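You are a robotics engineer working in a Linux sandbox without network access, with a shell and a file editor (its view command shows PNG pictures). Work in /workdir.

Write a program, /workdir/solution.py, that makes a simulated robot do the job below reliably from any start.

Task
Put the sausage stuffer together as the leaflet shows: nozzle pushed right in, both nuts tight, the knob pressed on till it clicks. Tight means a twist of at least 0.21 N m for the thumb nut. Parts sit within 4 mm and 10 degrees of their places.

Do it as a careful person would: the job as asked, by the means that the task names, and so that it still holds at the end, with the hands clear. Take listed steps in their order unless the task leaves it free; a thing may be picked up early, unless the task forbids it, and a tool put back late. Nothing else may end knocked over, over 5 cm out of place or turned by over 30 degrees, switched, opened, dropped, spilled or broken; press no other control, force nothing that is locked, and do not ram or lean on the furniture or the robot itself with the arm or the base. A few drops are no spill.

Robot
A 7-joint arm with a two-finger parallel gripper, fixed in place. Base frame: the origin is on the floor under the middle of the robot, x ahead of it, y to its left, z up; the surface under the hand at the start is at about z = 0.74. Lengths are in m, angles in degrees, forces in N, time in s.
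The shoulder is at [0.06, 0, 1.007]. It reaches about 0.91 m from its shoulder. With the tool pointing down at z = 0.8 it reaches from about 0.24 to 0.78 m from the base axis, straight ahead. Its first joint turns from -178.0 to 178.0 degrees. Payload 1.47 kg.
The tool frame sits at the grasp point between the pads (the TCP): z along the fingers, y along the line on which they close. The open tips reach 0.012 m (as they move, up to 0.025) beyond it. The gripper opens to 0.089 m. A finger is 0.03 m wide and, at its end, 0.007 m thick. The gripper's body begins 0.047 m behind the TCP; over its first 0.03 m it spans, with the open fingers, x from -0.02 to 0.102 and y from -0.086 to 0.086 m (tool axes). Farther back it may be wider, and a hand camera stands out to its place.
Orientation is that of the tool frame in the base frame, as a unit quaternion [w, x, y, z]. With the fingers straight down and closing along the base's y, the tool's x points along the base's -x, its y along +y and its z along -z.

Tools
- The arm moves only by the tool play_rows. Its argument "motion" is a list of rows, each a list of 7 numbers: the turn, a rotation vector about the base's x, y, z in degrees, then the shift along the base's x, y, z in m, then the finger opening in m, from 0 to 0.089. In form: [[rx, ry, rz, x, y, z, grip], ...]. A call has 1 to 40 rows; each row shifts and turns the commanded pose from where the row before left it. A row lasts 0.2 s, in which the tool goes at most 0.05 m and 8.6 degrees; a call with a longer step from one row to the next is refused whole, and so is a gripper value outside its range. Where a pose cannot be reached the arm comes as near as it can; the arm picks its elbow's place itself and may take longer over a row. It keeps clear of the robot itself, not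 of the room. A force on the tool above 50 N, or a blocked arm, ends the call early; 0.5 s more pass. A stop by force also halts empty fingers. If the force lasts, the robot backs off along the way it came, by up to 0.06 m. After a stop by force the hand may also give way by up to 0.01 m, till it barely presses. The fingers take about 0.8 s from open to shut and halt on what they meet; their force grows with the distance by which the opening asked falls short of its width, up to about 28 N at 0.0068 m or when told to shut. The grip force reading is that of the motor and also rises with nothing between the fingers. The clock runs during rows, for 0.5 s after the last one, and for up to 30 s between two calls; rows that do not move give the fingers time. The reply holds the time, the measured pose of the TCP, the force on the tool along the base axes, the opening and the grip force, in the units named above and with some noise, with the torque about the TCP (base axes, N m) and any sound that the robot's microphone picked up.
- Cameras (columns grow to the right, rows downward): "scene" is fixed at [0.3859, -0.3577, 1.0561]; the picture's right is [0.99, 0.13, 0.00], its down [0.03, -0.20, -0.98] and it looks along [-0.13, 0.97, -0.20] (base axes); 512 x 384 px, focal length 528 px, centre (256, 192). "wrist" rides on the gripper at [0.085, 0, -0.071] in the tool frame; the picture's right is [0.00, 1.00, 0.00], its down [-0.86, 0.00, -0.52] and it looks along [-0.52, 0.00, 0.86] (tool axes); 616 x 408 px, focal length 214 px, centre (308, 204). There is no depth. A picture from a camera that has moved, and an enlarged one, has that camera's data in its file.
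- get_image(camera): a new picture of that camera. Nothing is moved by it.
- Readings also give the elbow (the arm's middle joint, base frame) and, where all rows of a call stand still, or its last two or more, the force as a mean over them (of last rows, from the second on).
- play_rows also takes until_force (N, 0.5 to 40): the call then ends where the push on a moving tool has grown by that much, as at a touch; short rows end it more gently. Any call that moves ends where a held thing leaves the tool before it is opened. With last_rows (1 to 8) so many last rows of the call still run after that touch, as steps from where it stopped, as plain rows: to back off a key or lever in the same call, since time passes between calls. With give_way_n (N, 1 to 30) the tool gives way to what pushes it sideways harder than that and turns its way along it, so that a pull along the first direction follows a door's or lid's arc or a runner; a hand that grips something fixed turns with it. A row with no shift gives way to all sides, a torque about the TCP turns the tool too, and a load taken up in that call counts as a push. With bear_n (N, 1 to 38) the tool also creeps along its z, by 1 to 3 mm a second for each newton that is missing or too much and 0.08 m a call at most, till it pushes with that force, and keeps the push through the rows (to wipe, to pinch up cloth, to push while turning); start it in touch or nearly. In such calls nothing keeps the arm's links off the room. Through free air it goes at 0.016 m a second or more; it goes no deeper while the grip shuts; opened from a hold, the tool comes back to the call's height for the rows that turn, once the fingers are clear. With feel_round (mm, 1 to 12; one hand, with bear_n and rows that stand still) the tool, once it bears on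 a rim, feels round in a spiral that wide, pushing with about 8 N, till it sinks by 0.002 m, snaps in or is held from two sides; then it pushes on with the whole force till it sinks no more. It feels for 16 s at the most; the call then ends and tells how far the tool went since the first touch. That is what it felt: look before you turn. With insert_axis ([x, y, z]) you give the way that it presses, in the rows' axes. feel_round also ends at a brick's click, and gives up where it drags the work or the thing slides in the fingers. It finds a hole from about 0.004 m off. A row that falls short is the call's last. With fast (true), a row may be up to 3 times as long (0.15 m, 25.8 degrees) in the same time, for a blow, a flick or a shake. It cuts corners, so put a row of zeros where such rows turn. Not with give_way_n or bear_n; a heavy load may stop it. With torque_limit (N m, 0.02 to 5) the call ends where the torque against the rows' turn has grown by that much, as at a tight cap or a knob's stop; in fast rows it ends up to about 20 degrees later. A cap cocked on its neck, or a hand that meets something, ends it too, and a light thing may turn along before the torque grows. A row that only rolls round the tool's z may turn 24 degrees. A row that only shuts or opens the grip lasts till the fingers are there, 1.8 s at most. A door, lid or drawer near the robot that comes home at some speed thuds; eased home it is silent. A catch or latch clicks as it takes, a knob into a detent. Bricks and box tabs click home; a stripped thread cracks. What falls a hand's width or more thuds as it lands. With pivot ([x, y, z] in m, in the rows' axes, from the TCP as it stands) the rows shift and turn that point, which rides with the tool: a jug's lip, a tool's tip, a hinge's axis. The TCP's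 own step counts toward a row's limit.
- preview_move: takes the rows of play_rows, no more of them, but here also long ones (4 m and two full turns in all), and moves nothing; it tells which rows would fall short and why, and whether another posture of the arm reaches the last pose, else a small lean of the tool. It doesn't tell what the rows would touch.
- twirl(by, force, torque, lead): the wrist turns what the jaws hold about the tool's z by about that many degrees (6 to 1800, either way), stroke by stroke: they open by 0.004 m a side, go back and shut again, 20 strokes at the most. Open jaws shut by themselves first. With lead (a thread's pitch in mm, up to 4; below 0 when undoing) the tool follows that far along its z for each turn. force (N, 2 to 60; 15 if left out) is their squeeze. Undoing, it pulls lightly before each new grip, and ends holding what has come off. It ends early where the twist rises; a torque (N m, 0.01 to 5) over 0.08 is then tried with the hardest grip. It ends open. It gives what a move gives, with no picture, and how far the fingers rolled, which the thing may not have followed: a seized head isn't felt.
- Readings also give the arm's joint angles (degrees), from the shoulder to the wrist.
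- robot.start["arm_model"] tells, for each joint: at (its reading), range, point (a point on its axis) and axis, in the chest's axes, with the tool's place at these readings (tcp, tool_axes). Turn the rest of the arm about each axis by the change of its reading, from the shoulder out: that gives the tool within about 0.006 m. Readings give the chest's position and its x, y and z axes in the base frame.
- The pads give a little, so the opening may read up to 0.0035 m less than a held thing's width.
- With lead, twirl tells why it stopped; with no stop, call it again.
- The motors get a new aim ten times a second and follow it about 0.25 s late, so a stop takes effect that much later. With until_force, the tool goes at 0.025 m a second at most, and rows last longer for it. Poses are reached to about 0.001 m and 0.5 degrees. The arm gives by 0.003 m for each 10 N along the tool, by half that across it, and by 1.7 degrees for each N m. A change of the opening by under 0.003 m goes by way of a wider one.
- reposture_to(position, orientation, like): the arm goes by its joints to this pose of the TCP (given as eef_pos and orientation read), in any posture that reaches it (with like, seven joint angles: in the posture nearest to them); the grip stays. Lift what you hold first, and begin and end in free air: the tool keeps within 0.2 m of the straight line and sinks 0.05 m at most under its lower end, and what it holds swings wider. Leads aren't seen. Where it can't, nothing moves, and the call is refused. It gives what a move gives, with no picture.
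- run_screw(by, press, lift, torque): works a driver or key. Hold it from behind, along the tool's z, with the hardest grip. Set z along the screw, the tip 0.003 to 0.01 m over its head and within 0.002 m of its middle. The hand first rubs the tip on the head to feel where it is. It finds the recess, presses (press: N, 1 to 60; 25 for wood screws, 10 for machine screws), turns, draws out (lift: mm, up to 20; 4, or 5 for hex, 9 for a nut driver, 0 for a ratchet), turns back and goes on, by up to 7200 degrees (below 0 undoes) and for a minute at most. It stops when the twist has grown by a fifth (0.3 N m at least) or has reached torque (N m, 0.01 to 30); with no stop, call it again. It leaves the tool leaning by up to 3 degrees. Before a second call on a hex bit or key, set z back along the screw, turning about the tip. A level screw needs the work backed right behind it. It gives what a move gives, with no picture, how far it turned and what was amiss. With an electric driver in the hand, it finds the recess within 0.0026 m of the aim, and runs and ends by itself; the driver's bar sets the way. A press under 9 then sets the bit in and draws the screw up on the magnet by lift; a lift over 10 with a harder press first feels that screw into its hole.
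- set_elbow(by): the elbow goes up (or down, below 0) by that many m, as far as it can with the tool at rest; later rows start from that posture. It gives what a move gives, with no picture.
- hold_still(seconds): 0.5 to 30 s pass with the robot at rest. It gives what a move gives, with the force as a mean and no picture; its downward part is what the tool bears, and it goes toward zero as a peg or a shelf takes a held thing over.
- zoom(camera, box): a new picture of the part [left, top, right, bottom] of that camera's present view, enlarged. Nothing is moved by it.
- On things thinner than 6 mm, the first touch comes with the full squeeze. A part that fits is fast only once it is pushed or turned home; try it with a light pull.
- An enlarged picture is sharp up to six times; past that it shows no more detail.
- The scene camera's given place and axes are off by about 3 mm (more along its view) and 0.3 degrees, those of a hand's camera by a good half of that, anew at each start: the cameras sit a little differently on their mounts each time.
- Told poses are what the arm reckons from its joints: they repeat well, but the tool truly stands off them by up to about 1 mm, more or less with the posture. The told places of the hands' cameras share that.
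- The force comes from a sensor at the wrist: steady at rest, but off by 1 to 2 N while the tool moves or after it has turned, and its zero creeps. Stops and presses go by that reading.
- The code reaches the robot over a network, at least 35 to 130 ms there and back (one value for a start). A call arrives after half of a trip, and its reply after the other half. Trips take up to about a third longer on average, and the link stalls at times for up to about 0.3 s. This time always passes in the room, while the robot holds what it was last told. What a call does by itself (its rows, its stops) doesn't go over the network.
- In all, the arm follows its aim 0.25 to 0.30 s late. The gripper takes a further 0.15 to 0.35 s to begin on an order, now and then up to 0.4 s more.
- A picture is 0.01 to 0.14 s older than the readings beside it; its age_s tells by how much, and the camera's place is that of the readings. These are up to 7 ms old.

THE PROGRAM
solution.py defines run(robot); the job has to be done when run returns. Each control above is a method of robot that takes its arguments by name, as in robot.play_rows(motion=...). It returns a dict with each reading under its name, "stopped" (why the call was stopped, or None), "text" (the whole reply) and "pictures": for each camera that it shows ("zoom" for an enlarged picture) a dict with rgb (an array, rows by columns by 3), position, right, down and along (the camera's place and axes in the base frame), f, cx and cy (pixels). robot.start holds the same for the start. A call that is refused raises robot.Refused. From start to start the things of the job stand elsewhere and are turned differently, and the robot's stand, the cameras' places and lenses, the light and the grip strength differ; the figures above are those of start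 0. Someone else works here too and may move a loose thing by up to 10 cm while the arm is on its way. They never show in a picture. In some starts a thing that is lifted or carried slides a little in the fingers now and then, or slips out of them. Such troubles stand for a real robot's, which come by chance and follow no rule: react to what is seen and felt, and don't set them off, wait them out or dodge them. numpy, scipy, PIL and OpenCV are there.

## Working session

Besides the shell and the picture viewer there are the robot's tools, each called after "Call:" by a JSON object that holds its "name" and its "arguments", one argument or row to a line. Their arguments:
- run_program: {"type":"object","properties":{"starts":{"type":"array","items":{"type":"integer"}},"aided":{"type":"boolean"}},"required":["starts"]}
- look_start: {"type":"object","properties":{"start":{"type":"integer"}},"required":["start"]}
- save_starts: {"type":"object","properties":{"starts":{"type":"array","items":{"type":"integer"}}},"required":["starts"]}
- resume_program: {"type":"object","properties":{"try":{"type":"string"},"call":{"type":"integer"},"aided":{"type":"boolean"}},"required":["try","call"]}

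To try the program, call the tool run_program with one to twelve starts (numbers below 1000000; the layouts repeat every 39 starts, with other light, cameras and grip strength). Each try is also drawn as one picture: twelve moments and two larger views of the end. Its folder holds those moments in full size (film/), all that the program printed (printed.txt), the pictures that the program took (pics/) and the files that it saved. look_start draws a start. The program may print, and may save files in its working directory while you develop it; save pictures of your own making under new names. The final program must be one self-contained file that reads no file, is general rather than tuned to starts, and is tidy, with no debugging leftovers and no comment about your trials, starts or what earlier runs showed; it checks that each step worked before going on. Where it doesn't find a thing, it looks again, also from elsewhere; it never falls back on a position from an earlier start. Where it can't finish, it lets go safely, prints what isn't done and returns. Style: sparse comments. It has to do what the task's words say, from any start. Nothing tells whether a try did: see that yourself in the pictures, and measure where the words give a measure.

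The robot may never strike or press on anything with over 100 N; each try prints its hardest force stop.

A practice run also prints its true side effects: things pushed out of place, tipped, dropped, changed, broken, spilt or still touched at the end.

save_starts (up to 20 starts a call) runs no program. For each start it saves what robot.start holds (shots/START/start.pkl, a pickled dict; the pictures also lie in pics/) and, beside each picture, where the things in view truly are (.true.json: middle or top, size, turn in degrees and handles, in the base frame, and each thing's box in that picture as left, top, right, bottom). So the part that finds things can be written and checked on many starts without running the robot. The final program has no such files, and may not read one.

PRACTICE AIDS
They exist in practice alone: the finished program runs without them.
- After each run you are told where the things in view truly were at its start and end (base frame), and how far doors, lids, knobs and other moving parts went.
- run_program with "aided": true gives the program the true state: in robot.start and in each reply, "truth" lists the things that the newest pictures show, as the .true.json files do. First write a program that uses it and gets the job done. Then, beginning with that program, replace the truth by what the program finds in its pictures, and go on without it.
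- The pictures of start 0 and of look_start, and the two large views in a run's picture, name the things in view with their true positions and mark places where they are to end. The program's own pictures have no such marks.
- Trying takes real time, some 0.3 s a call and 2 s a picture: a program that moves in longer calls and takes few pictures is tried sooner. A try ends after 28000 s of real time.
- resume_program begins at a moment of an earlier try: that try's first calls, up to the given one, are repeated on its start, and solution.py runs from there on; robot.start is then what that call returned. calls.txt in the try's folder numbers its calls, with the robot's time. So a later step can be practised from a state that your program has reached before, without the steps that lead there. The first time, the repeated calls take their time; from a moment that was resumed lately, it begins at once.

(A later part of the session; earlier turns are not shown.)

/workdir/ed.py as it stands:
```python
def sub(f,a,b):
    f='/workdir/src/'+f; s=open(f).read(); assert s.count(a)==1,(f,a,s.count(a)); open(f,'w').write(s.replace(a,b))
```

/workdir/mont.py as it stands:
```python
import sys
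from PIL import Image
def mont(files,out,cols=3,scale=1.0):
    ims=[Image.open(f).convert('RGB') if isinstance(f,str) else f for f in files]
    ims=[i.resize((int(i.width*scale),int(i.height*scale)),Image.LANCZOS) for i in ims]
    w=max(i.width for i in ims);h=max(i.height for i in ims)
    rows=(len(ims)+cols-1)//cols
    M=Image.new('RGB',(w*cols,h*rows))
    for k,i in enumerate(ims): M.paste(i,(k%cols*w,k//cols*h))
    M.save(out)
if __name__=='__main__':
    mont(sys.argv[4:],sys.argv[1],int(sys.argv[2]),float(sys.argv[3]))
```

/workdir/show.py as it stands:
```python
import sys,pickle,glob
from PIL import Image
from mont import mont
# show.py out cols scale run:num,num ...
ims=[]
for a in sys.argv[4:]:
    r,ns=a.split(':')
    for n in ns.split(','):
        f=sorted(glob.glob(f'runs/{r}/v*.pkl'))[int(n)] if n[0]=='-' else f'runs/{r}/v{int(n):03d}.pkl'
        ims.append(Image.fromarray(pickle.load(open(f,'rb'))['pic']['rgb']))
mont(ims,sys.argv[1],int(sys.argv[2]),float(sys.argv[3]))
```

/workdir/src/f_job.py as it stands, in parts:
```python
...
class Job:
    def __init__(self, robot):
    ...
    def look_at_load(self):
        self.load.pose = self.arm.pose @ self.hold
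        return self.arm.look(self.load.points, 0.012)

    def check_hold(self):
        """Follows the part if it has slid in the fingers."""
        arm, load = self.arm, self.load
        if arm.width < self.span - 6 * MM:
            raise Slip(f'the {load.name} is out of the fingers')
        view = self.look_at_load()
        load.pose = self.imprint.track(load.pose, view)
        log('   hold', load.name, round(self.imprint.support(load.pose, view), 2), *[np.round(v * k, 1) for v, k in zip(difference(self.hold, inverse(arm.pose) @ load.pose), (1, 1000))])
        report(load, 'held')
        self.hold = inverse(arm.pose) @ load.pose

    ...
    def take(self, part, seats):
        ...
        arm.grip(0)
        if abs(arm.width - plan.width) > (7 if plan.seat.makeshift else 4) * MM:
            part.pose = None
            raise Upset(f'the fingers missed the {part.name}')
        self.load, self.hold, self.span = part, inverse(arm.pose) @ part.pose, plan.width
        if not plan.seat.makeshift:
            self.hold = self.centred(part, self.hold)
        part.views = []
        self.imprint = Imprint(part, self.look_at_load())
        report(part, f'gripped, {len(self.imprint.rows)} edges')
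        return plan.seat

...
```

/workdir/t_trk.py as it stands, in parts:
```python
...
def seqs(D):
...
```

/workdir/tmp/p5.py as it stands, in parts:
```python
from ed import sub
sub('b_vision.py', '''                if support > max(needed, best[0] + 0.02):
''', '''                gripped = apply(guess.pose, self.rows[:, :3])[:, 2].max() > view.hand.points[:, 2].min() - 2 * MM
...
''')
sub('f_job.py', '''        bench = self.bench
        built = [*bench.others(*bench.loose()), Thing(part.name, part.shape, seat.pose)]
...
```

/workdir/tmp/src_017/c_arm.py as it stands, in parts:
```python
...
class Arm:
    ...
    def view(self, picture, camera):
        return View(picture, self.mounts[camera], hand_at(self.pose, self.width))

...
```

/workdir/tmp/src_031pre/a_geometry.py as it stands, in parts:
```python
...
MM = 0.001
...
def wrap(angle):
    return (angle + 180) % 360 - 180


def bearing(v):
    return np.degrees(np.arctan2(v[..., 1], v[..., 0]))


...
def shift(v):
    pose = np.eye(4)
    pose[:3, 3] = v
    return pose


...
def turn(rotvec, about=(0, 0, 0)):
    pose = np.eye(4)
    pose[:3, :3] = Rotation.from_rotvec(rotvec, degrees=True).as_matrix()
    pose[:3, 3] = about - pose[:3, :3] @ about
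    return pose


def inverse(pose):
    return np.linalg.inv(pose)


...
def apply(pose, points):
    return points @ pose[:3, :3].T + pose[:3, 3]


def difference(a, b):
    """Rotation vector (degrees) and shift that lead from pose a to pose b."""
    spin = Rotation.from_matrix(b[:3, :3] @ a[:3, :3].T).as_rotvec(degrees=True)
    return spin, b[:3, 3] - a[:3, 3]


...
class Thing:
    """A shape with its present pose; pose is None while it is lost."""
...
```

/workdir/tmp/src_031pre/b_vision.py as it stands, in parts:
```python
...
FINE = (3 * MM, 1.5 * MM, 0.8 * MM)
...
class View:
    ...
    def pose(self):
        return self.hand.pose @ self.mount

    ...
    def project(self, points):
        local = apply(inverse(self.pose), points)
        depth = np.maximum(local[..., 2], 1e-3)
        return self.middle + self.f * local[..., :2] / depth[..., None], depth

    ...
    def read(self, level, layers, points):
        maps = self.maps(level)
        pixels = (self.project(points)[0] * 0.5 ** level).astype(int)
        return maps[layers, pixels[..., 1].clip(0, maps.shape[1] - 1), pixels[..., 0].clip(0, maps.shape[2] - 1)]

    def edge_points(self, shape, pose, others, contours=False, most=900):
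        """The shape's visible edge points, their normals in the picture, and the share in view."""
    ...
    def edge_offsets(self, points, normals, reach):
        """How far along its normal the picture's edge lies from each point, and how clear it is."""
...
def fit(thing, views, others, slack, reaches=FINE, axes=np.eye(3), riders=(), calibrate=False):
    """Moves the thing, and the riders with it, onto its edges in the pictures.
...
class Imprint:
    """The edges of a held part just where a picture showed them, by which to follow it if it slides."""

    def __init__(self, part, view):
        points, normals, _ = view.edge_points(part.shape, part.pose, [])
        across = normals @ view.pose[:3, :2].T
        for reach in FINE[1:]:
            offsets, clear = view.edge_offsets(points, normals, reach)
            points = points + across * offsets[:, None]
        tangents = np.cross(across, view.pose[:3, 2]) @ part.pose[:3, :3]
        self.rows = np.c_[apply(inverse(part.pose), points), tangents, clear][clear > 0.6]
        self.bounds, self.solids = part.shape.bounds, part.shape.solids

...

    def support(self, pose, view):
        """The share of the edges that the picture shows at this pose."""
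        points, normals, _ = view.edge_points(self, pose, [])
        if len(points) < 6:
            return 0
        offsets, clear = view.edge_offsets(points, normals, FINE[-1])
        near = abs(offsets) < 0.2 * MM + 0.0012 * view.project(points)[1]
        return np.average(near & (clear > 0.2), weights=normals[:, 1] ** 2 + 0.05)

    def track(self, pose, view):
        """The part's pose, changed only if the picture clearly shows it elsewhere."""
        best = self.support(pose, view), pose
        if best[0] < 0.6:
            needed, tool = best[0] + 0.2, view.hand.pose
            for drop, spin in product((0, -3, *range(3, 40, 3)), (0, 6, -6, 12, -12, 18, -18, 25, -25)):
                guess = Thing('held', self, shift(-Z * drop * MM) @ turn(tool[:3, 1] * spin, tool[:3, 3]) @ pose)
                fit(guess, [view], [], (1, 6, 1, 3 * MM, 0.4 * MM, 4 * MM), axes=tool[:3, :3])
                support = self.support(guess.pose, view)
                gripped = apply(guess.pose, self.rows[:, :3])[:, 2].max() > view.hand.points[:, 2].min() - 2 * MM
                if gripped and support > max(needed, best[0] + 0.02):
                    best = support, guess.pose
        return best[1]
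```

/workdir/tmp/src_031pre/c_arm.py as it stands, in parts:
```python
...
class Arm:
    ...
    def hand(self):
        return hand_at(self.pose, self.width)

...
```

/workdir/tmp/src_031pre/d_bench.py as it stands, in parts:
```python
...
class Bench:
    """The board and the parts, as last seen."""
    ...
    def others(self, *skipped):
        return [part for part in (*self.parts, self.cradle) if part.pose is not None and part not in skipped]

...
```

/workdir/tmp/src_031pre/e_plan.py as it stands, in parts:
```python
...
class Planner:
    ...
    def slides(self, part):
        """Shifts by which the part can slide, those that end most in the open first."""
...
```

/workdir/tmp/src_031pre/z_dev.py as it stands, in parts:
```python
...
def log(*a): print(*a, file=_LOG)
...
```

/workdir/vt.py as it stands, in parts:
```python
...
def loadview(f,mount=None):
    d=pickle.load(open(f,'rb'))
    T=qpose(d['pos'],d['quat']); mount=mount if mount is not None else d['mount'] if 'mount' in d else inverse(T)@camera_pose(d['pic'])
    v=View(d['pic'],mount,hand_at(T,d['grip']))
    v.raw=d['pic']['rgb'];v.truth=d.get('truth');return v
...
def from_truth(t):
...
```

```bash
cd /workdir && awk '/STEP barrel/{p=1} /STEP nozzle/{p=0} p' runs/031_start131/log.txt | grep -v "pic wrist" | cut -c1-215 | sed 's/stopped in row \([0-9]*\): the force on the tool changed.*/TOUCH r\1/; s/ q=\[[^]]*\]//' | tail -n +22 | head -120
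```

```text
   @ second nut candidate 0.85 c=[297.7 295.3 763. ] tilt=0.0 yaw=0.0 ERR=[ 0.7 -0.7  0. ] true tilt=0 yaw=100.0
  #21 go<travel<take t=93/468 p=[0.1275, 0.4167, 0.9] F=[-0.4, -0.1, 0.3] g=0.078 
   @ barrel refit 0.10 moved 6.3 c=[135.1 430.9 809. ] tilt=0.0 yaw=133.4 ERR=[  1.1 -79.1  -0. ] true tilt=0 yaw=137.0
  #23 go<travel<views_round t=96/472 p=[0.1265, 0.4238, 0.9747] F=[-0.2, -0.2, 0.1] g=0.078 
  #24 grip<views_round<study t=97/473 p=[0.1265, 0.4238, 0.9748] F=[0.0, -0.1, 0.2] g=0.088 
  #26 go<travel<views_round t=103/478 p=[0.1265, 0.4236, 0.9748] F=[-0.4, -0.2, 0.4] g=0.088 
   @ barrel studied 0.23 c=[109.6 465.  792.5] tilt=90.0 yaw=134.8 ERR=[-24.4 -45.  -16.5] true tilt=0 yaw=137.0
  #28 nudge<withdraw<attempt t=121/534 p=[0.1263, 0.4231, 1.0596] F=[-0.3, -0.2, 0.2] g=0.088 
  #29 go<travel<overlook t=126/538 p=[0.4377, 0.2113, 1.0501] F=[-0.3, -0.3, 0.2] g=0.088 
  #31 go<travel<overlook t=130/541 p=[0.2615, 0.3887, 1.0501] F=[-0.2, -0.4, 0.3] g=0.088 
  #33 go<travel<overlook t=134/545 p=[0.0845, 0.5656, 1.0504] F=[-0.2, -0.4, 0.3] g=0.088 
   @ barrel candidate 0.56 c=[134.3 510.2 809. ] tilt=0.0 yaw=137.4 ERR=[0.3 0.2 0. ] true tilt=0 yaw=137.0
  #35 raise_elbow<travel<views_round t=165/617 p=[0.0846, 0.5655, 1.0503] F=[-0.2, -0.2, -0.1] g=0.088  out of reach, approached as far as the arm can: row 1
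  #36 go<travel<views_round t=168/619 p=[0.126, 0.5027, 0.9749] F=[-0.2, -0.1, 0.3] g=0.088 
  #38 go<travel<views_round t=174/624 p=[0.126, 0.5018, 0.9745] F=[0.1, -0.1, 0.0] g=0.088 
   @ barrel studied 0.60 c=[134.6 510.4 809. ] tilt=0.0 yaw=137.4 ERR=[0.6 0.4 0. ] true tilt=0 yaw=137.0
  #40 raise_elbow<travel<take t=186/651 p=[0.1259, 0.5018, 0.9745] F=[0.1, -0.2, 0.0] g=0.088  out of reach, approached as far as the arm can: row 1
  #41 go<travel<take t=189/654 p=[0.1264, 0.5022, 0.8996] F=[-0.2, -0.2, -0.4] g=0.078 
   @ barrel refit 0.65 moved 0.5 c=[134.3 510.7 809. ] tilt=0.0 yaw=137.3 ERR=[ 0.3  0.7 -0. ] true tilt=0 yaw=137.0
  #44 take<carry<bring t=191/658 p=[0.1266, 0.5023, 0.8999] F=[-0.2, -0.1, -0.3] g=0.078 
  #45 feel<take<carry t=195/661 p=[0.1265, 0.5022, 0.8449] F=[0.1, 0.0, 0.3] g=0.078 
  #46 grip<take<carry t=197/664 p=[0.1266, 0.5022, 0.8452] F=[0.1, 0.0, 0.4] g=0.0576 
   @ barrel gripped, 115 edges c=[134.1 510.7 809. ] tilt=0.2 yaw=137.3 ERR=[ 0.1  0.7 -0. ] true tilt=0 yaw=137.0
  #48 nudge<lift<carry t=199/668 p=[0.1264, 0.5022, 0.8757] F=[0.0, -0.2, -1.9] g=0.0576 
   hold barrel 0.91 [-0.  0. -0.] [-0.  0.  0.]
   @ barrel held c=[133.9 510.7 839.5] tilt=0.2 yaw=137.3 ERR=[-0.1  0.7  0.5] true tilt=0 yaw=137.0
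  #50 go<travel<insert t=214/697 p=[0.3119, 0.4389, 0.9129] F=[0.2, 0.1, -2.0] g=0.0572 
  #51 go<travel<insert t=215/699 p=[0.3122, 0.4388, 0.8984] F=[-0.2, -0.3, -1.9] g=0.0572 
   hold barrel 0.71 [ 0.1  5.8 -0.1] [10.6 -0.1  3.3]
   @ barrel held c=[305.3 425.9 859.1] tilt=5.5 yaw=-44.6 ERR=[ 3.3 -5.1 -2.9] true tilt=0 yaw=-48.0
   @ frame assembly 0.85 0.49 c=[312.1 438.5 830.5] tilt=0.0 yaw=-45.1 ERR=[1.1 0.5 0.5] true tilt=0 yaw=-45.0
   @ frame as base c=[312.1 438.5 830.5] tilt=0.0 yaw=-45.1 ERR=[1.1 0.5 0.5] true tilt=0 yaw=-45.0
  #54 place_exactly<insert<carry t=218/707 p=[0.3122, 0.4395, 0.8818] F=[-0.1, -0.1, -1.8] g=0.0572 
  #55 feel<slide_in<insert t=220/711 p=[0.3116, 0.4395, 0.872] F=[-0.1, 0.0, -2.2] g=0.0572 TOUCH r8
   short barrel 8.9
  #56 slide_in<insert<carry t=238/757 p=[0.3121, 0.4389, 0.869] F=[-2.0, -2.3, 7.4] g=0.0564  the tool went since the first touch: [0.0001, -0.0013, -0.0027]
  #57 feel<slide_in<insert t=239/761 p=[0.3114, 0.4384, 0.8681] F=[-0.1, -0.4, -1.6] g=0.0564 TOUCH r4
   short barrel 5.0
  #58 slide_in<insert<carry t=256/807 p=[0.3126, 0.4376, 0.865] F=[-1.8, -2.1, 6.8] g=0.0564  the tool went since the first touch: [0.0002, -0.0011, -0.0032]
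  #59 feel<slide_in<insert t=258/811 p=[0.3124, 0.4374, 0.8643] F=[0.1, 0.0, -2.3] g=0.0564 TOUCH r4
   short barrel 1.2
  #60 grip<release<carry t=259/813 p=[0.3117, 0.437, 0.8645] F=[0.2, -0.1, -0.1] g=0.0732 
  #61 nudge<release<carry t=261/815 p=[0.3118, 0.4356, 0.9137] F=[0.1, -0.1, 0.0] g=0.0732 
  #62 go<travel<views_round t=263/817 p=[0.305, 0.4269, 0.9751] F=[0.2, -0.1, 0.1] g=0.0732 
  #63 grip<views_round<verify t=264/818 p=[0.3051, 0.4269, 0.9751] F=[0.1, 0.0, 0.0] g=0.0884 
  #65 go<travel<views_round t=272/825 p=[0.3045, 0.4273, 0.9753] F=[0.3, -0.2, -0.5] g=0.0884 
   @ frame assembly 0.62 0.68 c=[312.1 438.6 830.5] tilt=0.0 yaw=-45.0 ERR=[ 1.1 -0.4  0.5] true tilt=0 yaw=-45.0
   verify barrel [ 0.4 -1.  -2.8] [ 2.3 -0.1 -3. ] 0.2
   @ barrel verified c=[305.1 430.6 819.8] tilt=1.1 yaw=-47.8 ERR=[-7.9 56.6 23.8] true tilt=101 yaw=32.0
  #67 nudge<withdraw<attempt t=274/828 p=[0.3047, 0.4272, 1.0606] F=[0.3, 0.0, -0.2] g=0.0884 
  #68 go<travel<overlook t=278/831 p=[0.4377, 0.2097, 1.0502] F=[0.0, -0.3, 0.0] g=0.0884 
  #70 go<travel<overlook t=282/835 p=[0.2613, 0.3874, 1.0507] F=[-0.1, -0.2, -0.1] g=0.0884 
  #72 go<travel<overlook t=286/839 p=[0.0844, 0.5638, 1.0503] F=[-0.1, 0.0, -0.1] g=0.0884 
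   @ barrel candidate 0.63 c=[314.1 374.2 796.5] tilt=100.5 yaw=32.2 ERR=[1.1 0.2 0.5] true tilt=101 yaw=32.0
  #74 raise_elbow<travel<views_round t=318/925 p=[0.0845, 0.5637, 1.0502] F=[0.1, -0.2, -0.1] g=0.0884  out of reach, approached as far as the arm can: row 1
  #75 go<travel<views_round t=322/929 p=[0.323, 0.3765, 0.9753] F=[0.1, -0.1, 0.1] g=0.0884 
  #77 go<travel<views_round t=328/934 p=[0.3229, 0.3763, 0.9751] F=[0.3, -0.1, -0.3] g=0.0884 
   @ barrel studied 0.76 c=[314.8 374.1 796.9] tilt=100.5 yaw=31.8 ERR=[1.8 0.1 0.9] true tilt=101 yaw=32.0
  #79 go<travel<take t=346/961 p=[0.3373, 0.3383, 0.8845] F=[0.4, -0.4, -0.2] g=0.0772 
   @ barrel refit 0.83 moved 0.3 c=[314.6 373.9 797. ] tilt=100.6 yaw=32.2 ERR=[ 1.6 -0.1  1. ] true tilt=101 yaw=32.0
  #82 take<carry<bring t=348/965 p=[0.3374, 0.3383, 0.8848] F=[0.4, -0.3, -0.3] g=0.0772 
  #83 feel<take<carry t=353/969 p=[0.337, 0.3387, 0.7988] F=[-0.3, 0.0, -0.1] g=0.0772 
  #84 grip<take<carry t=355/972 p=[0.337, 0.3388, 0.7989] F=[-0.2, 0.0, 0.0] g=0.0576 
   @ barrel gripped, 68 edges c=[314.6 373.9 797. ] tilt=100.6 yaw=32.5 ERR=[ 1.6 -0.1  1. ] true tilt=101 yaw=33.0
  #86 nudge<lift<carry t=357/976 p=[0.3371, 0.3379, 0.8291] F=[-0.1, 0.0, -2.2] g=0.0576 
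   hold barrel 0.95 [-0.  0. -0.] [-0. -0. -0.]
   @ barrel held c=[314.9 373.1 827.3] tilt=100.7 yaw=32.4 ERR=[0.9 0.1 0.3] true tilt=101 yaw=33.0
  #88 go<travel<insert t=372/999 p=[0.1465, 0.4913, 0.8744] F=[-0.2, 0.0, -2.2] g=0.0576 
  #89 go<travel<insert t=373/1002 p=[0.1401, 0.4832, 0.8746] F=[-0.2, 0.0, -2.0] g=0.0576 
   hold barrel 0.8 [-0. -0.  0.] [ 0.  0. -0.]
   @ barrel held c=[141.7 470.6 835. ] tilt=0.2 yaw=0.4 ERR=[ 0.7  0.6 -0. ] true tilt=0 yaw=1.0
  #91 place_exactly<insert<carry t=374/1005 p=[0.1406, 0.4826, 0.8598] F=[-0.2, 0.2, -2.0] g=0.0576 
  #92 place_exactly<insert<carry t=376/1007 p=[0.1391, 0.4826, 0.8588] F=[-0.2, -0.3, -2.2] g=0.0576 
  #93 feel<slide_in<insert t=378/1011 p=[0.1398, 0.4824, 0.8488] F=[0.0, -0.1, 0.1] g=0.0576 TOUCH r9
   short barrel 0.1
  #94 grip<release<carry t=379/1013 p=[0.1398, 0.4824, 0.8487] F=[-0.1, 0.1, 0.0] g=0.0772 
  #95 nudge<release<carry t=382/1015 p=[0.1398, 0.4824, 0.9379] F=[0.1, 0.2, -0.2] g=0.0772 
  #96 go<travel<views_round t=385/1018 p=[0.1424, 0.4815, 0.9755] F=[0.0, 0.2, -0.4] g=0.0772 
  #97 grip<views_round<study t=386/1019 p=[0.1424, 0.4815, 0.9754] F=[0.1, 0.1, -0.4] g=0.088 
  #99 go<travel<views_round t=392/1024 p=[0.142, 0.4819, 0.9748] F=[-0.4, 0.2, 0.0] g=0.088 
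   @ barrel studied 0.54 c=[141.6 470.  809. ] tilt=0.0 yaw=0.8 ERR=[ 0.6  1.  -0. ] true tilt=0 yaw=1.0
  #101 go<travel<take t=405/1044 p=[0.1427, 0.4817, 0.8997] F=[-0.4, 0.1, 0.2] g=0.0772 
   @ barrel refit 0.67 moved 0.8 c=[142.3 469.6 809. ] tilt=0.0 yaw=0.9 ERR=[ 1.3  0.6 -0. ] true tilt=0 yaw=1.0
  #104 take<carry<bring t=407/1049 p=[0.1427, 0.4818, 0.8999] F=[-0.5, 0.0, 0.2] g=0.0772 
  #105 feel<take<carry t=410/1052 p=[0.1426, 0.4815, 0.845] F=[0.0, 0.2, 0.1] g=0.0772 
  #106 grip<take<carry t=412/1056 p=[0.1426, 0.4814, 0.8449] F=[0.0, 0.2, 0.2] g=0.0572 
   @ barrel gripped, 113 edges c=[142.6 470.2 809. ] tilt=0.1 yaw=0.9 ERR=[ 1.6  0.2 -0. ] true tilt=0 yaw=0.0
  #108 nudge<lift<carry t=414/1060 p=[0.1428, 0.4817, 0.8751] F=[-0.1, 0.1, -2.2] g=0.0572 
   hold barrel 0.91 [ 0.  0. -0.] [ 0. -0.  0.]
   @ barrel held c=[142.8 470.5 839.2] tilt=0.1 yaw=0.9 ERR=[1.8 0.5 0.2] true tilt=0 yaw=0.0
  #110 go<travel<insert t=424/1080 p=[0.3124, 0.4382, 0.8976] F=[-0.3, 0.1, -2.0] g=0.0564 
   hold barrel 0.75 [ 0.1 -0.5  0.3] [-0.3 -0.2  4.5]
   @ barrel held c=[304.7 430.3 857.1] tilt=0.6 yaw=-45.1 ERR=[ 1.7 -0.7  0.1] true tilt=1 yaw=-50.0
   @ frame assembly 0.90 0.50 c=[312.1 438.7 830.5] tilt=0.0 yaw=-45.2 ERR=[ 1.1 -0.3  0.5] true tilt=0 yaw=-45.0
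   @ frame as base c=[312.1 438.7 830.5] tilt=0.0 yaw=-45.2 ERR=[ 1.1 -0.3  0.5] true tilt=0 yaw=-45.0
  #113 place_exactly<insert<carry t=426/1086 p=[0.3125, 0.44, 0.8813] F=[0.1, 0.2, -2.0] g=0.0564 
  #114 place_exactly<insert<carry t=427/1087 p=[0.3122, 0.4384, 0.8811] F=[0.1, 0.3, -1.9] g=0.0564 
  #115 feel<slide_in<insert t=430/1091 p=[0.3124, 0.4383, 0.8636] F=[-0.1, -0.1, -1.8] g=0.0564 TOUCH r11
   short barrel 0.2
  #116 grip<release<carry t=432/1093 p=[0.3125, 0.4385, 0.8637] F=[-0.2, -0.2, 0.1] g=0.0772 
  #117 nudge<release<carry t=434/1094 p=[0.3124, 0.4388, 0.9099] F=[0.1, 0.0, 0.0] g=0.0772 
  #118 go<travel<views_round t=436/1096 p=[0.3046, 0.4307, 0.9747] F=[0.0, 0.0, 0.1] g=0.0772 
  #119 grip<views_round<verify t=437/1097 p=[0.3047, 0.4307, 0.9747] F=[0.0, -0.1, 0.0] g=0.0884 
  #121 go<travel<views_round t=444/1102 p=[0.3048, 0.431, 0.9751] F=[0.2, 0.0, -0.1] g=0.0884 
   @ frame assembly 0.75 0.69 c=[312.3 438.8 830.5] tilt=0.0 yaw=-45.0 ERR=[ 1.3 -0.2  0.5] true tilt=0 yaw=-45.0
   verify barrel [ 0.2  0.1 -4.3] [ 0.4  0.6 -0.5] 0.6
   @ barrel verified c=[304.1 431.8 822.5] tilt=0.2 yaw=-49.3 ERR=[ 1.1  0.8 -0.5] true tilt=0 yaw=-50.0
  #123 nudge<withdraw<attempt t=446/1105 p=[0.304, 0.4308, 1.0594] F=[0.0, 0.3, -0.3] g=0.0884 
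  #124 go<travel<take t=449/1107 p=[0.3127, 0.4395, 0.9134] F=[0.3, 0.2, 0.2] g=0.0772 
   @ barrel refit 0.49 moved 0.5 c=[303.6 431.8 822.5] tilt=0.2 yaw=-49.0 ERR=[ 0.6  0.8 -0.5] true tilt=0 yaw=-50.0
  #127 take<carry<bring t=451/1111 p=[0.3113, 0.4396, 0.9135] F=[0.2, 0.1, -0.2] g=0.0772 
  #128 feel<take<carry t=454/1113 p=[0.3117, 0.4399, 0.8587] F=[-0.1, -0.1, 0.3] g=0.0772 
  #129 grip<take<carry t=456/1116 p=[0.3115, 0.4395, 0.8589] F=[-0.1, -0.1, 0.2] g=0.0576 
   @ barrel gripped, 127 edges c=[303.5 431.6 822.6] tilt=0.2 yaw=-49.0 ERR=[ 0.5  0.6 -0.4] true tilt=0 yaw=-50.0
  #131 feel<lift<carry t=459/1120 p=[0.3117, 0.4389, 0.8883] F=[-0.2, 0.1, -1.9] g=0.0576 
   hold barrel 0.84 [-0. -0. -0.] [0. 0. 0.]
   @ barrel held c=[303.7 431.  852. ] tilt=0.2 yaw=-49.0 ERR=[ 0.7  0.  -1. ] true tilt=0 yaw=-50.0
  #133 go<travel<insert t=460/1122 p=[0.3111, 0.4393, 0.8987] F=[-0.1, 0.1, -2.0] g=0.0576 
   hold barrel 0.86 [0. 0. 0.] [0. 0. 0.]
   @ barrel held c=[303.9 431.  862.3] tilt=0.2 yaw=-45.2 ERR=[ 0.9  0.  -0.7] true tilt=0 yaw=-46.0
```

```bash
cd /workdir && export OMP_NUM_THREADS=1 PYTHONPATH=.:$PYTHONPATH && cat t_trk.py; python3 show.py tmp/a.png 2 1.2 031_start131:47,49,52,111; grep -h "hold " runs/031_*/log.txt | awk '{s=$0; gsub(/[][]/," ",s); n=split(s,a," "); m=0; for(i=n-5;i<=n;i++) if (a[i]*a[i]>0.2) m=1; if(m) print}'
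```

```text
# replays the tracking of held parts against the truth
from vt import *
import re, multiprocessing as mp
def seqs(D):
    L=open(D+'/log.txt').read().split('\n'); out=[]
    for i,l in enumerate(L):
        m=re.match(r'\s+@ (.*) gripped.* c=\[(.*?)\] tilt=(\S+) yaw=(\S+) ERR=\[(.*)\] true tilt=(\S+)',l)
        if m:
            ok=(float(m[3])<1 or 'nozzle' in m[1]) and np.linalg.norm(np.array(m[5].split(),float))<4 and abs(float(m[3])-float(m[6]))<3
            out.append([ok,D,m[1].split()[-1],np.array(m[2].split(),float)/1000,float(m[3]),float(m[4]),re.search(r'#(\d+)',L[i-1])[1],[]])
        if re.match(r'\s+@ (.*) held',l) and out: out[-1][-1].append(re.search(r'#(\d+)',L[i-2])[1])
    return [o[1:] for o in out if o[0]]
def one(s):
    D,nm,c,tilt,yaw,n0,ns=s; th=[p for p in Bench().parts if p.name.endswith(nm)][0]
    th.pose=shift(c)@turn(Z*yaw)@turn(X*tilt)@shift(-th.middle); res=[]
    v=loadview(f'{D}/v{int(n0):03d}.pkl'); imp=Imprint(th,v); hold=inverse(v.hand.pose)@th.pose
    for n in ns:
        v=loadview(f'{D}/v{int(n):03d}.pkl'); T=v.hand.pose; ts=[t for t in v.truth if t['name'].split()[-1]==nm]
        if not ts: continue
        th.pose=T@hold; t=min(ts,key=lambda t:np.linalg.norm(t['centre']-th.centre))
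        err=lambda:(np.linalg.norm(th.centre-t['centre'])*1000,min(abs(th.tilt-t['tilt']),abs(180-th.tilt-t['tilt']) if nm=='ring' else 999))
        e0=err(); s0=imp.support(th.pose,v); t0=time.time(); th.pose=imp.track(th.pose,v); hold=inverse(T)@th.pose; e1=err()
        res.append((e1[0]<3.8 and e1[1]<3.5,e0[0]>3.8 or e0[1]>3.5,f'{D[5:]} {n} {nm} before {e0[0]:.1f}mm {e0[1]:.0f}deg s={s0:.2f} after {e1[0]:.1f}mm {e1[1]:.0f}deg s={imp.support(th.pose,v):.2f} {time.time()-t0:.1f}s'))
    return res
if __name__=='__main__':
    ss=[s for r in sys.argv[1:] for D in sorted(glob.glob(f'runs/{r}*')) for s in seqs(D)]; n=g=0
    with mp.Pool(2) as pool:
        for res in pool.imap(one,ss):
            for good,slid,m in res:
                n+=1; g+=good
                if slid or not good: print('ok ' if good else 'BAD',m,flush=True)
    print(g,n)
   hold barrel 0.76 [ 0.2 -0.7  0.3] [-0.5 -0.2  3. ]
   hold piston 0.87 [-0.3 -0.  -0. ] [-1.7  0.8 21.2]
   hold piston 0.68 [-0.  20.3 -0. ] [52.   0.2  1. ]
   hold piston 0.69 [ 0.7 23.9 -0.4] [ 63.2  -1.1 -31.8]
   hold piston 0.58 [ 0.  24.1  0. ] [ 42.7   0.1 -59.4]
   hold piston 0.64 [ 0.  24.7 -0. ] [ 13.3  -0.1 -74.7]
   hold barrel 0.71 [ 0.1  5.8 -0.1] [10.6 -0.1  3.3]
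   hold barrel 0.75 [ 0.1 -0.5  0.3] [-0.3 -0.2  4.5]
   hold nozzle 1.0 [ 0.  -0.3 -0. ] [-0.1  0.  -0.6]
   hold crossbar 0.88 [ 0.  -0.3 -0. ] [-0.1  0.   3.7]
   hold nozzle 0.94 [ 0.  -0.5  0. ] [-0.2 -0.  -0.9]
   hold crossbar 0.91 [-0.1 -0.1 -0. ] [ 0.1 -0.   1.5]
   hold second nut 0.84 [0.  9.5 0. ] [-1.1  0.   4.8]
```

View /workdir/tmp/a.png

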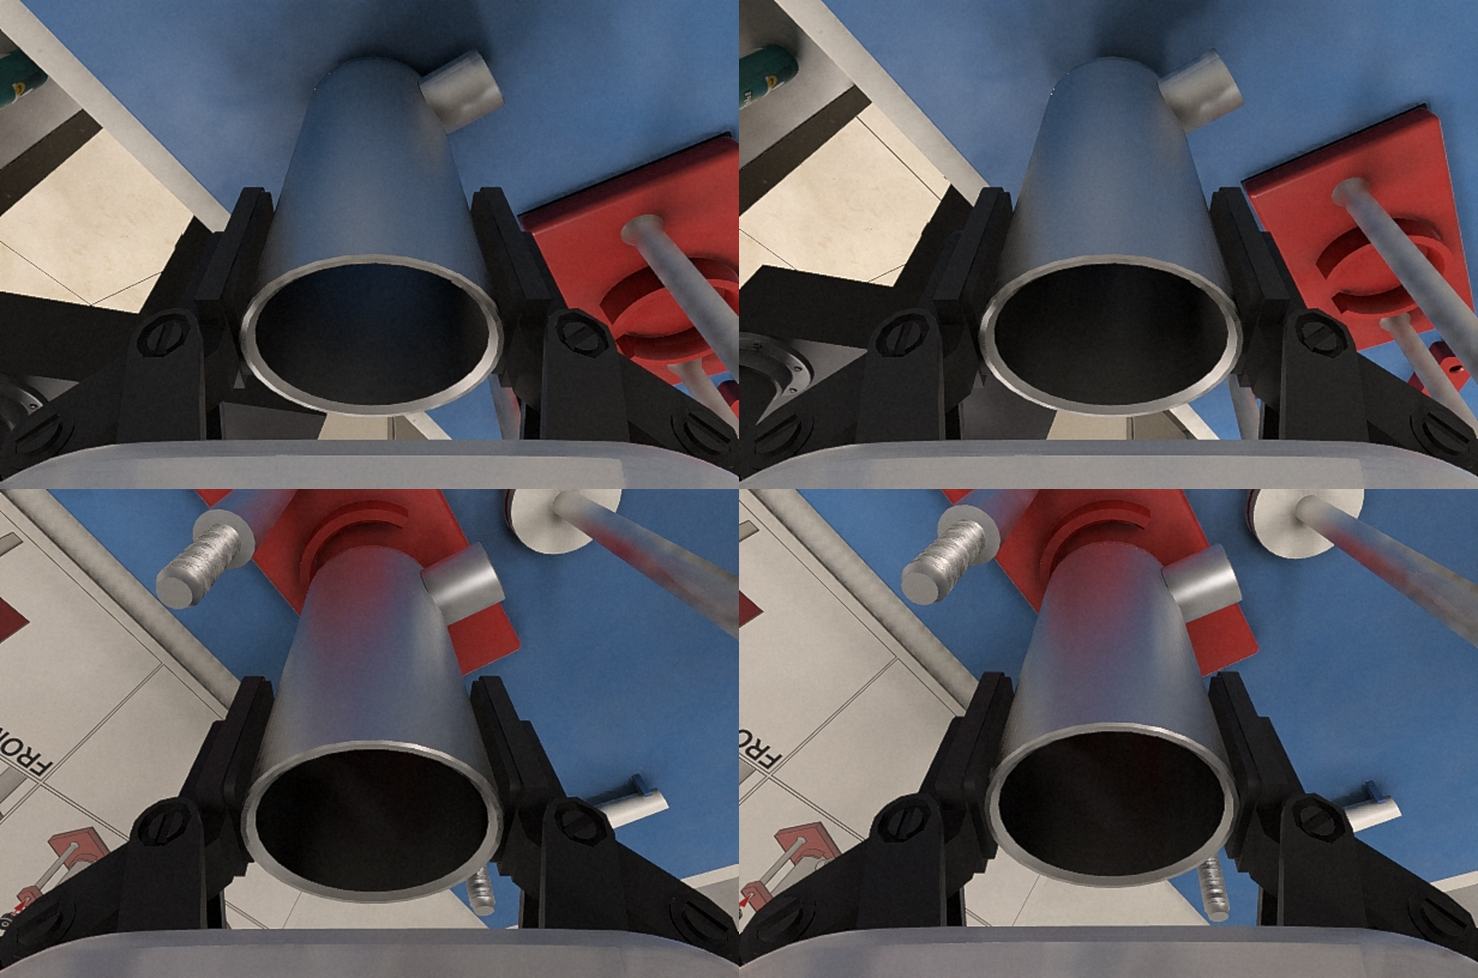

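```bash
cd /workdir && export OMP_NUM_THREADS=1 PYTHONPATH=.:$PYTHONPATH && ls runs; for r in 029 030 031; do ls runs/${r}_*/v*.pkl | wc -l; done; df -h . | tail -1; cat > tmp/t4.py <<'E'
from t_trk import *
def cands(D,which,n,slack):
    s=[s for s in seqs(D) if s[5]==which][0]
    D,nm,c,tilt,yaw,n0,ns=s; th=[p for p in Bench().parts if p.name.endswith(nm)][0]
    th.pose=shift(c)@turn(Z*yaw)@turn(X*tilt)@shift(-th.middle)
    v=loadview(f'{D}/v{int(n0):03d}.pkl'); imp=Imprint(th,v); hold=inverse(v.hand.pose)@th.pose
    v=loadview(f'{D}/v{int(n):03d}.pkl'); tool=v.hand.pose; pose=tool@hold; out={}
    print('start',round(imp.support(pose,v),2))
    for drop, spin in product((0, -3, *range(3, 16, 3)), (0, 6, -6, 12, -12)):
        g = Thing('held', imp, shift(-Z * drop * MM) @ turn(tool[:3, 1] * spin, tool[:3, 3]) @ pose)
        fit(g, [v], [], slack, axes=tool[:3, :3])
        a,b=difference(hold,inverse(tool)@g.pose)
        out[tuple(np.round(np.r_[a,b*1000]).astype(int).tolist())]=round(imp.support(g.pose,v),2)
    for k in sorted(out,key=lambda k:-out[k])[:6]: print('   ',k,out[k])
for slack in ((1, 6, 1, 3 * MM, 0.4 * MM, 4 * MM),(1, 6, 5, 3 * MM, 0.4 * MM, 4 * MM),(0.5, 2, 5, 2 * MM, 0.4 * MM, 4 * MM)):
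    print(slack); cands('runs/031_start131','47',52,slack); cands('runs/031_start131','107',111,slack)
E
python3 tmp/t4.py
```

```text
002_start0
004_start4
005_start4
006_start13
007_start13
008_start13
009_start13
010_start13
011_start13
012_start13
013_start13
014_start13
015_start13
016_start0
016_start1
016_start11
016_start17
016_start18
016_start19
016_start22
016_start3
017_start0
017_start11
017_start19
017_start22
018_start0
018_start1
018_start17
018_start3
019_start11
019_start13
019_start17
019_start18
019_start21
019_start22
019_start3
019_start9
020_start0
021_start41
021_start44
021_start45
021_start46
021_start47
021_start49
021_start51
021_start53
022_start41
022_start44
022_start45
022_start46
022_start47
022_start49
022_start51
022_start53
023_start45
023_start49
024_start51
024_start53
025_start41
025_start42
025_start43
025_start46
025_start47
025_start48
025_start49
025_start50
025_start51
025_start53
026_start41
026_start42
026_start43
026_start46
026_start48
026_start49
026_start50
026_start51
026_start53
026_start54
027_start51
028_start51
029_start80
029_start82
029_start83
029_start84
029_start85
029_start86
029_start87
029_start88
029_start89
029_start90
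029_start92
029_start93
030_start100
030_start101
030_start102
030_start103
030_start78
030_start81
030_start90
030_start93
030_start94
030_start95
030_start98
030_start99
031_start117
031_start120
031_start122
031_start125
031_start128
031_start131
031_start134
031_start137
031_start79
031_start91
031_start96
031_start97
1117
1175
1181
/dev/vda        252G   12G   70G  15% /
(1, 6, 1, 0.003, 0.0004, 0.004)
start 0.39
    (0, 0, 0, 0, 0, 0) 0.73
    (0, 0, 1, 0, 0, 0) 0.72
    (0, 6, 0, 10, 0, 4) 0.68
    (0, 11, 0, 18, 0, 6) 0.62
    (0, 10, 0, 19, 0, 5) 0.6
    (0, 4, 0, 7, 0, 2) 0.59
start 0.51
    (0, 0, 0, 0, 0, 5) 0.75
    (0, -1, 0, 0, 0, 5) 0.75
    (0, -1, 1, -1, 0, 5) 0.74
    (0, -10, 0, -17, 0, -3) 0.64
    (0, 2, 0, 2, 0, 8) 0.59
    (0, 9, 0, 16, 0, 10) 0.59
(1, 6, 5, 0.003, 0.0004, 0.004)
start 0.39
    (0, 0, 3, 0, 0, 1) 0.94
    (0, 0, 3, 0, 0, 0) 0.93
    (0, 6, -2, 9, 0, 5) 0.67
    (0, 3, -5, 6, 1, 2) 0.63
    (0, 12, 1, 18, 0, 8) 0.62
    (0, -7, 4, -13, -1, -5) 0.61
start 0.51
    (0, -1, 5, 0, 0, 4) 0.96
    (0, -1, 5, 0, 0, 5) 0.96
    (0, 0, 1, 0, 0, 5) 0.8
    (0, -1, 5, -1, 0, 5) 0.71
    (0, 10, 2, 16, 0, 12) 0.68
    (0, -1, 3, 0, -1, 2) 0.66
(0.5, 2, 5, 0.002, 0.0004, 0.004)
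start 0.39
    (0, 0, 3, 0, 0, 0) 0.93
    (0, -2, 3, -2, 0, -2) 0.65
    (0, 6, -2, 9, 0, 5) 0.64
    (0, 11, 1, 19, 0, 6) 0.63
    (0, 4, -3, 7, 0, 3) 0.61
    (0, 6, 0, 10, 0, 4) 0.6
start 0.51
    (0, -1, 4, -1, 0, 4) 0.96
    (0, -1, 4, -1, 0, 5) 0.96
    (0, -1, 5, 0, 0, 4) 0.94
    (0, 0, 1, 0, 0, 5) 0.79
    (0, -1, 3, 0, 0, 2) 0.69
    (0, 0, -1, 0, 0, 5) 0.69
```

```bash
cd /workdir && export OMP_NUM_THREADS=1 PYTHONPATH=.:$PYTHONPATH && python3 - <<'E'
from ed import sub
sub('b_vision.py','''    def __init__(self, part, view):
        points, normals, _ = view.edge_points(part.shape, part.pose, [])
''','''    def __init__(self, part, view, others):
        points, normals, _ = view.edge_points(part.shape, part.pose, others)
''')
sub('b_vision.py','''    def support(self, pose, view):
        """The share of the edges that the picture shows at this pose."""
        points, normals, _ = view.edge_points(self, pose, [])
        if len(points) < 6:
            return 0
        offsets, clear = view.edge_offsets(points, normals, FINE[-1])
        near = abs(offsets) < 0.2 * MM + 0.0012 * view.project(points)[1]
        return np.average(near & (clear > 0.2), weights=normals[:, 1] ** 2 + 0.05)

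    def track(self, pose, view):
        """The part's pose, changed only if the picture clearly shows it elsewhere."""
        best = self.support(pose, view), pose
        if best[0] < 0.6:
            needed, tool = best[0] + 0.2, view.hand.pose
            for drop, spin in product((0, -3, *range(3, 40, 3)), (0, 6, -6, 12, -12, 18, -18, 25, -25)):
                guess = Thing('held', self, shift(-Z * drop * MM) @ turn(tool[:3, 1] * spin, tool[:3, 3]) @ pose)
                fit(guess, [view], [], (1, 6, 1, 3 * MM, 0.4 * MM, 4 * MM), axes=tool[:3, :3])
                support = self.support(guess.pose, view)
                gripped = apply(guess.pose, self.rows[:, :3])[:, 2].max() > view.hand.points[:, 2].min() - 2 * MM
                if gripped and support > max(needed, best[0] + 0.02):
                    best = support, guess.pose
        return best[1]
''','''    def support(self, pose, view, others):
        """The share of the edges in view that the picture shows at this pose; None if most are hidden."""
        points, normals, share = view.edge_points(self, pose, others)
        if len(points) < 6 or share < 0.5:
            return None
        offsets, clear = view.edge_offsets(points, normals, FINE[-1])
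        near = abs(offsets) < 0.2 * MM + 0.0012 * view.project(points)[1]
        return np.average(near & (clear > 0.2), weights=normals[:, 1] ** 2 + 0.05)

    def track(self, pose, view, others):
        """The part's pose, changed only if the picture clearly shows it elsewhere."""
        support, tool, best = self.support(pose, view, others), view.hand.pose, pose
        if support is None or support > 0.6:
            return pose
        needed = support + 0.2
        for (pitch, twist), drop in product(self.TURNS, self.DROPS):
            motion = shift(-Z * drop * MM) @ turn(tool[:3, 1] * pitch + tool[:3, 2] * twist, tool[:3, 3])
            guess = Thing('held', self, motion @ pose)
            fit(guess, [view], others, (1, 6, 4, 3 * MM, 0.4 * MM, 4 * MM), axes=tool[:3, :3])
            support = self.support(guess.pose, view, others) or 0
            gripped = apply(guess.pose, self.rows[:, :3])[:, 2].max() > view.hand.points[:, 2].min() - 2 * MM
            if gripped and support > needed:
                needed, best = support + 0.02, guess.pose
        return best
''')
sub('b_vision.py','''by which to follow it if it slides."""
''','''by which to follow it if it slides."""
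    DROPS = sorted(range(-12, 40, 3), key=abs)
    TURNS = [(0, twist) for twist in (0, 6, -6)] + [(pitch, 0) for pitch in (6, -6, 12, -12, 18, -18, 25, -25)]
''')
sub('f_job.py','''        view = self.look_at_load()
        load.pose = self.imprint.track(load.pose, view)
        log('   hold', load.name, round(self.imprint.support(load.pose, view), 2),''','''        view = self.look_at_load()
        load.pose = self.imprint.track(load.pose, view, self.bench.others(load))
        log('   hold', load.name, round(self.imprint.support(load.pose, view, self.bench.others(load)) or -1, 2),''')
sub('f_job.py','Imprint(part, self.look_at_load())','Imprint(part, self.look_at_load(), self.bench.others(part))')
E
python3 - <<'E'
s=open('/workdir/t_trk.py').read()
s=s.replace("def one(s):",'''def occl(v,nm):
    return [t for t in (from_truth(t) for t in v.truth if t['name'].split()[-1] not in (nm,'board','leaflet') and (t['tilt']<5 or 'nozzle' in t['name'])) if t]
def one(s):''')
s=s.replace("imp=Imprint(th,v)","imp=Imprint(th,v,occl(v,nm))").replace("e0=err(); s0=imp.support(th.pose,v);","O=occl(v,nm); e0=err(); s0=imp.support(th.pose,v,O) or -1;").replace("imp.track(th.pose,v)","imp.track(th.pose,v,O)").replace("imp.support(th.pose,v):.2f}","imp.support(th.pose,v,O) or -1:.2f} dyaw={wrap(2*(bearing(th.pose[:3,0])-t[\"yaw\"]))/2:.1f}")
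s=s.replace("e0[0]>3.8 or e0[1]>3.5,","e0[0]>3.8 or e0[1]>3.5 or s0<0.6,")
open('/workdir/t_trk.py','w').write(s)
E
time python3 t_trk.py 029 030 031
```

```text
ok  029_start82 141 nut before 11.2mm 2deg s=0.48 after 1.1mm 1deg s=0.99 dyaw=-81.9 0.9s
ok  029_start85 118 crossbar before 1.6mm 0deg s=0.58 after 1.6mm 0deg s=0.58 dyaw=-0.2 1.2s
BAD 029_start86 74 barrel before 21.0mm 10deg s=0.31 after 21.8mm 14deg s=0.59 dyaw=-5.4 1.1s
BAD 029_start86 82 barrel before 22.2mm 23deg s=0.46 after 22.2mm 23deg s=0.46 dyaw=-5.9 0.9s
ok  029_start86 170 crossbar before 2.2mm 0deg s=0.50 after 0.7mm 0deg s=0.97 dyaw=0.2 1.2s
ok  029_start86 296 knob before 4.0mm 0deg s=0.15 after 0.3mm 1deg s=0.88 dyaw=0.5 1.0s
ok  029_start87 292 nut before 7.9mm 5deg s=0.42 after 0.6mm 0deg s=0.97 dyaw=6.6 0.9s
ok  029_start92 79 barrel before 0.8mm 0deg s=0.31 after 0.4mm 0deg s=0.80 dyaw=-0.6 1.1s
ok  029_start92 141 nozzle before 5.3mm 15deg s=0.20 after 2.5mm 2deg s=0.85 dyaw=-1.5 1.0s
ok  029_start92 199 nozzle before 5.4mm 1deg s=0.19 after 3.3mm 0deg s=0.92 dyaw=-0.5 0.9s
ok  029_start92 205 nozzle before 3.2mm 2deg s=0.46 after 2.6mm 0deg s=0.83 dyaw=-1.0 1.0s
BAD 029_start93 242 ring before 1.2mm 15deg s=0.52 after 12.7mm 9deg s=1.00 dyaw=18.8 0.5s
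BAD 029_start93 244 ring before 12.0mm 19deg s=0.10 after 4.9mm 19deg s=0.82 dyaw=27.8 0.7s
BAD 029_start93 252 ring before 5.0mm 20deg s=0.17 after 15.4mm 7deg s=0.90 dyaw=26.0 0.7s
BAD 029_start93 254 ring before 15.7mm 7deg s=-1.00 after 15.7mm 7deg s=-1.00 dyaw=26.0 0.0s
ok  030_start100 146 piston before 5.3mm 0deg s=0.33 after 0.6mm 0deg s=0.94 dyaw=-80.8 1.1s
ok  030_start100 331 nozzle before 1.7mm 1deg s=0.15 after 1.7mm 0deg s=0.91 dyaw=0.1 0.8s
ok  030_start78 87 nozzle before 1.0mm 0deg s=0.50 after 0.8mm 0deg s=0.94 dyaw=0.3 1.0s
ok  030_start90 90 piston before 1.0mm 0deg s=0.31 after 0.8mm 0deg s=0.87 dyaw=-72.7 1.1s
ok  030_start90 112 crossbar before 3.5mm 1deg s=0.47 after 0.4mm 1deg s=0.90 dyaw=0.1 1.2s
ok  030_start99 61 crossbar before 2.7mm 0deg s=0.25 after 0.5mm 0deg s=0.97 dyaw=0.1 1.1s
ok  030_start99 143 nut before 1.0mm 1deg s=0.56 after 0.3mm 1deg s=0.96 dyaw=78.0 0.8s
ok  031_start125 45 barrel before 4.4mm 0deg s=0.32 after 1.0mm 1deg s=0.80 dyaw=-1.1 1.0s
ok  031_start125 172 piston before 22.6mm 0deg s=0.13 after 1.1mm 0deg s=0.91 dyaw=-73.8 1.1s
BAD 031_start125 180 piston before 5.6mm 1deg s=-1.00 after 5.6mm 1deg s=-1.00 dyaw=-76.5 0.0s
BAD 031_start125 182 piston before 4.4mm 0deg s=-1.00 after 4.4mm 0deg s=-1.00 dyaw=-76.5 0.0s
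BAD 031_start125 189 piston before 11.2mm 13deg s=0.43 after 11.2mm 13deg s=0.43 dyaw=-73.0 1.2s
BAD 031_start125 191 piston before 12.5mm 15deg s=0.30 after 22.1mm 1deg s=0.54 dyaw=-73.8 1.2s
BAD 031_start125 217 piston before 22.5mm 13deg s=0.15 after 32.1mm 12deg s=0.57 dyaw=-80.9 1.1s
ok  031_start131 52 barrel before 2.2mm 0deg s=0.39 after 1.9mm 0deg s=0.93 dyaw=-0.1 1.1s
ok  031_start131 111 barrel before 5.0mm 1deg s=0.51 after 1.2mm 0deg s=0.96 dyaw=0.7 1.1s
ok  031_start131 173 nozzle before 1.7mm 0deg s=0.58 after 1.4mm 0deg s=1.00 dyaw=0.6 1.0s
ok  031_start131 221 crossbar before 3.9mm 0deg s=0.33 after 1.4mm 0deg s=0.76 dyaw=-0.3 1.2s
ok  031_start79 87 nozzle before 1.4mm 1deg s=0.59 after 1.0mm 0deg s=0.94 dyaw=0.1 0.9s
ok  031_start96 112 crossbar before 1.6mm 0deg s=0.52 after 0.9mm 1deg s=0.92 dyaw=-0.3 1.1s
600 611
real	0m21.996s
user	0m36.675s
sys	0m1.291s
```

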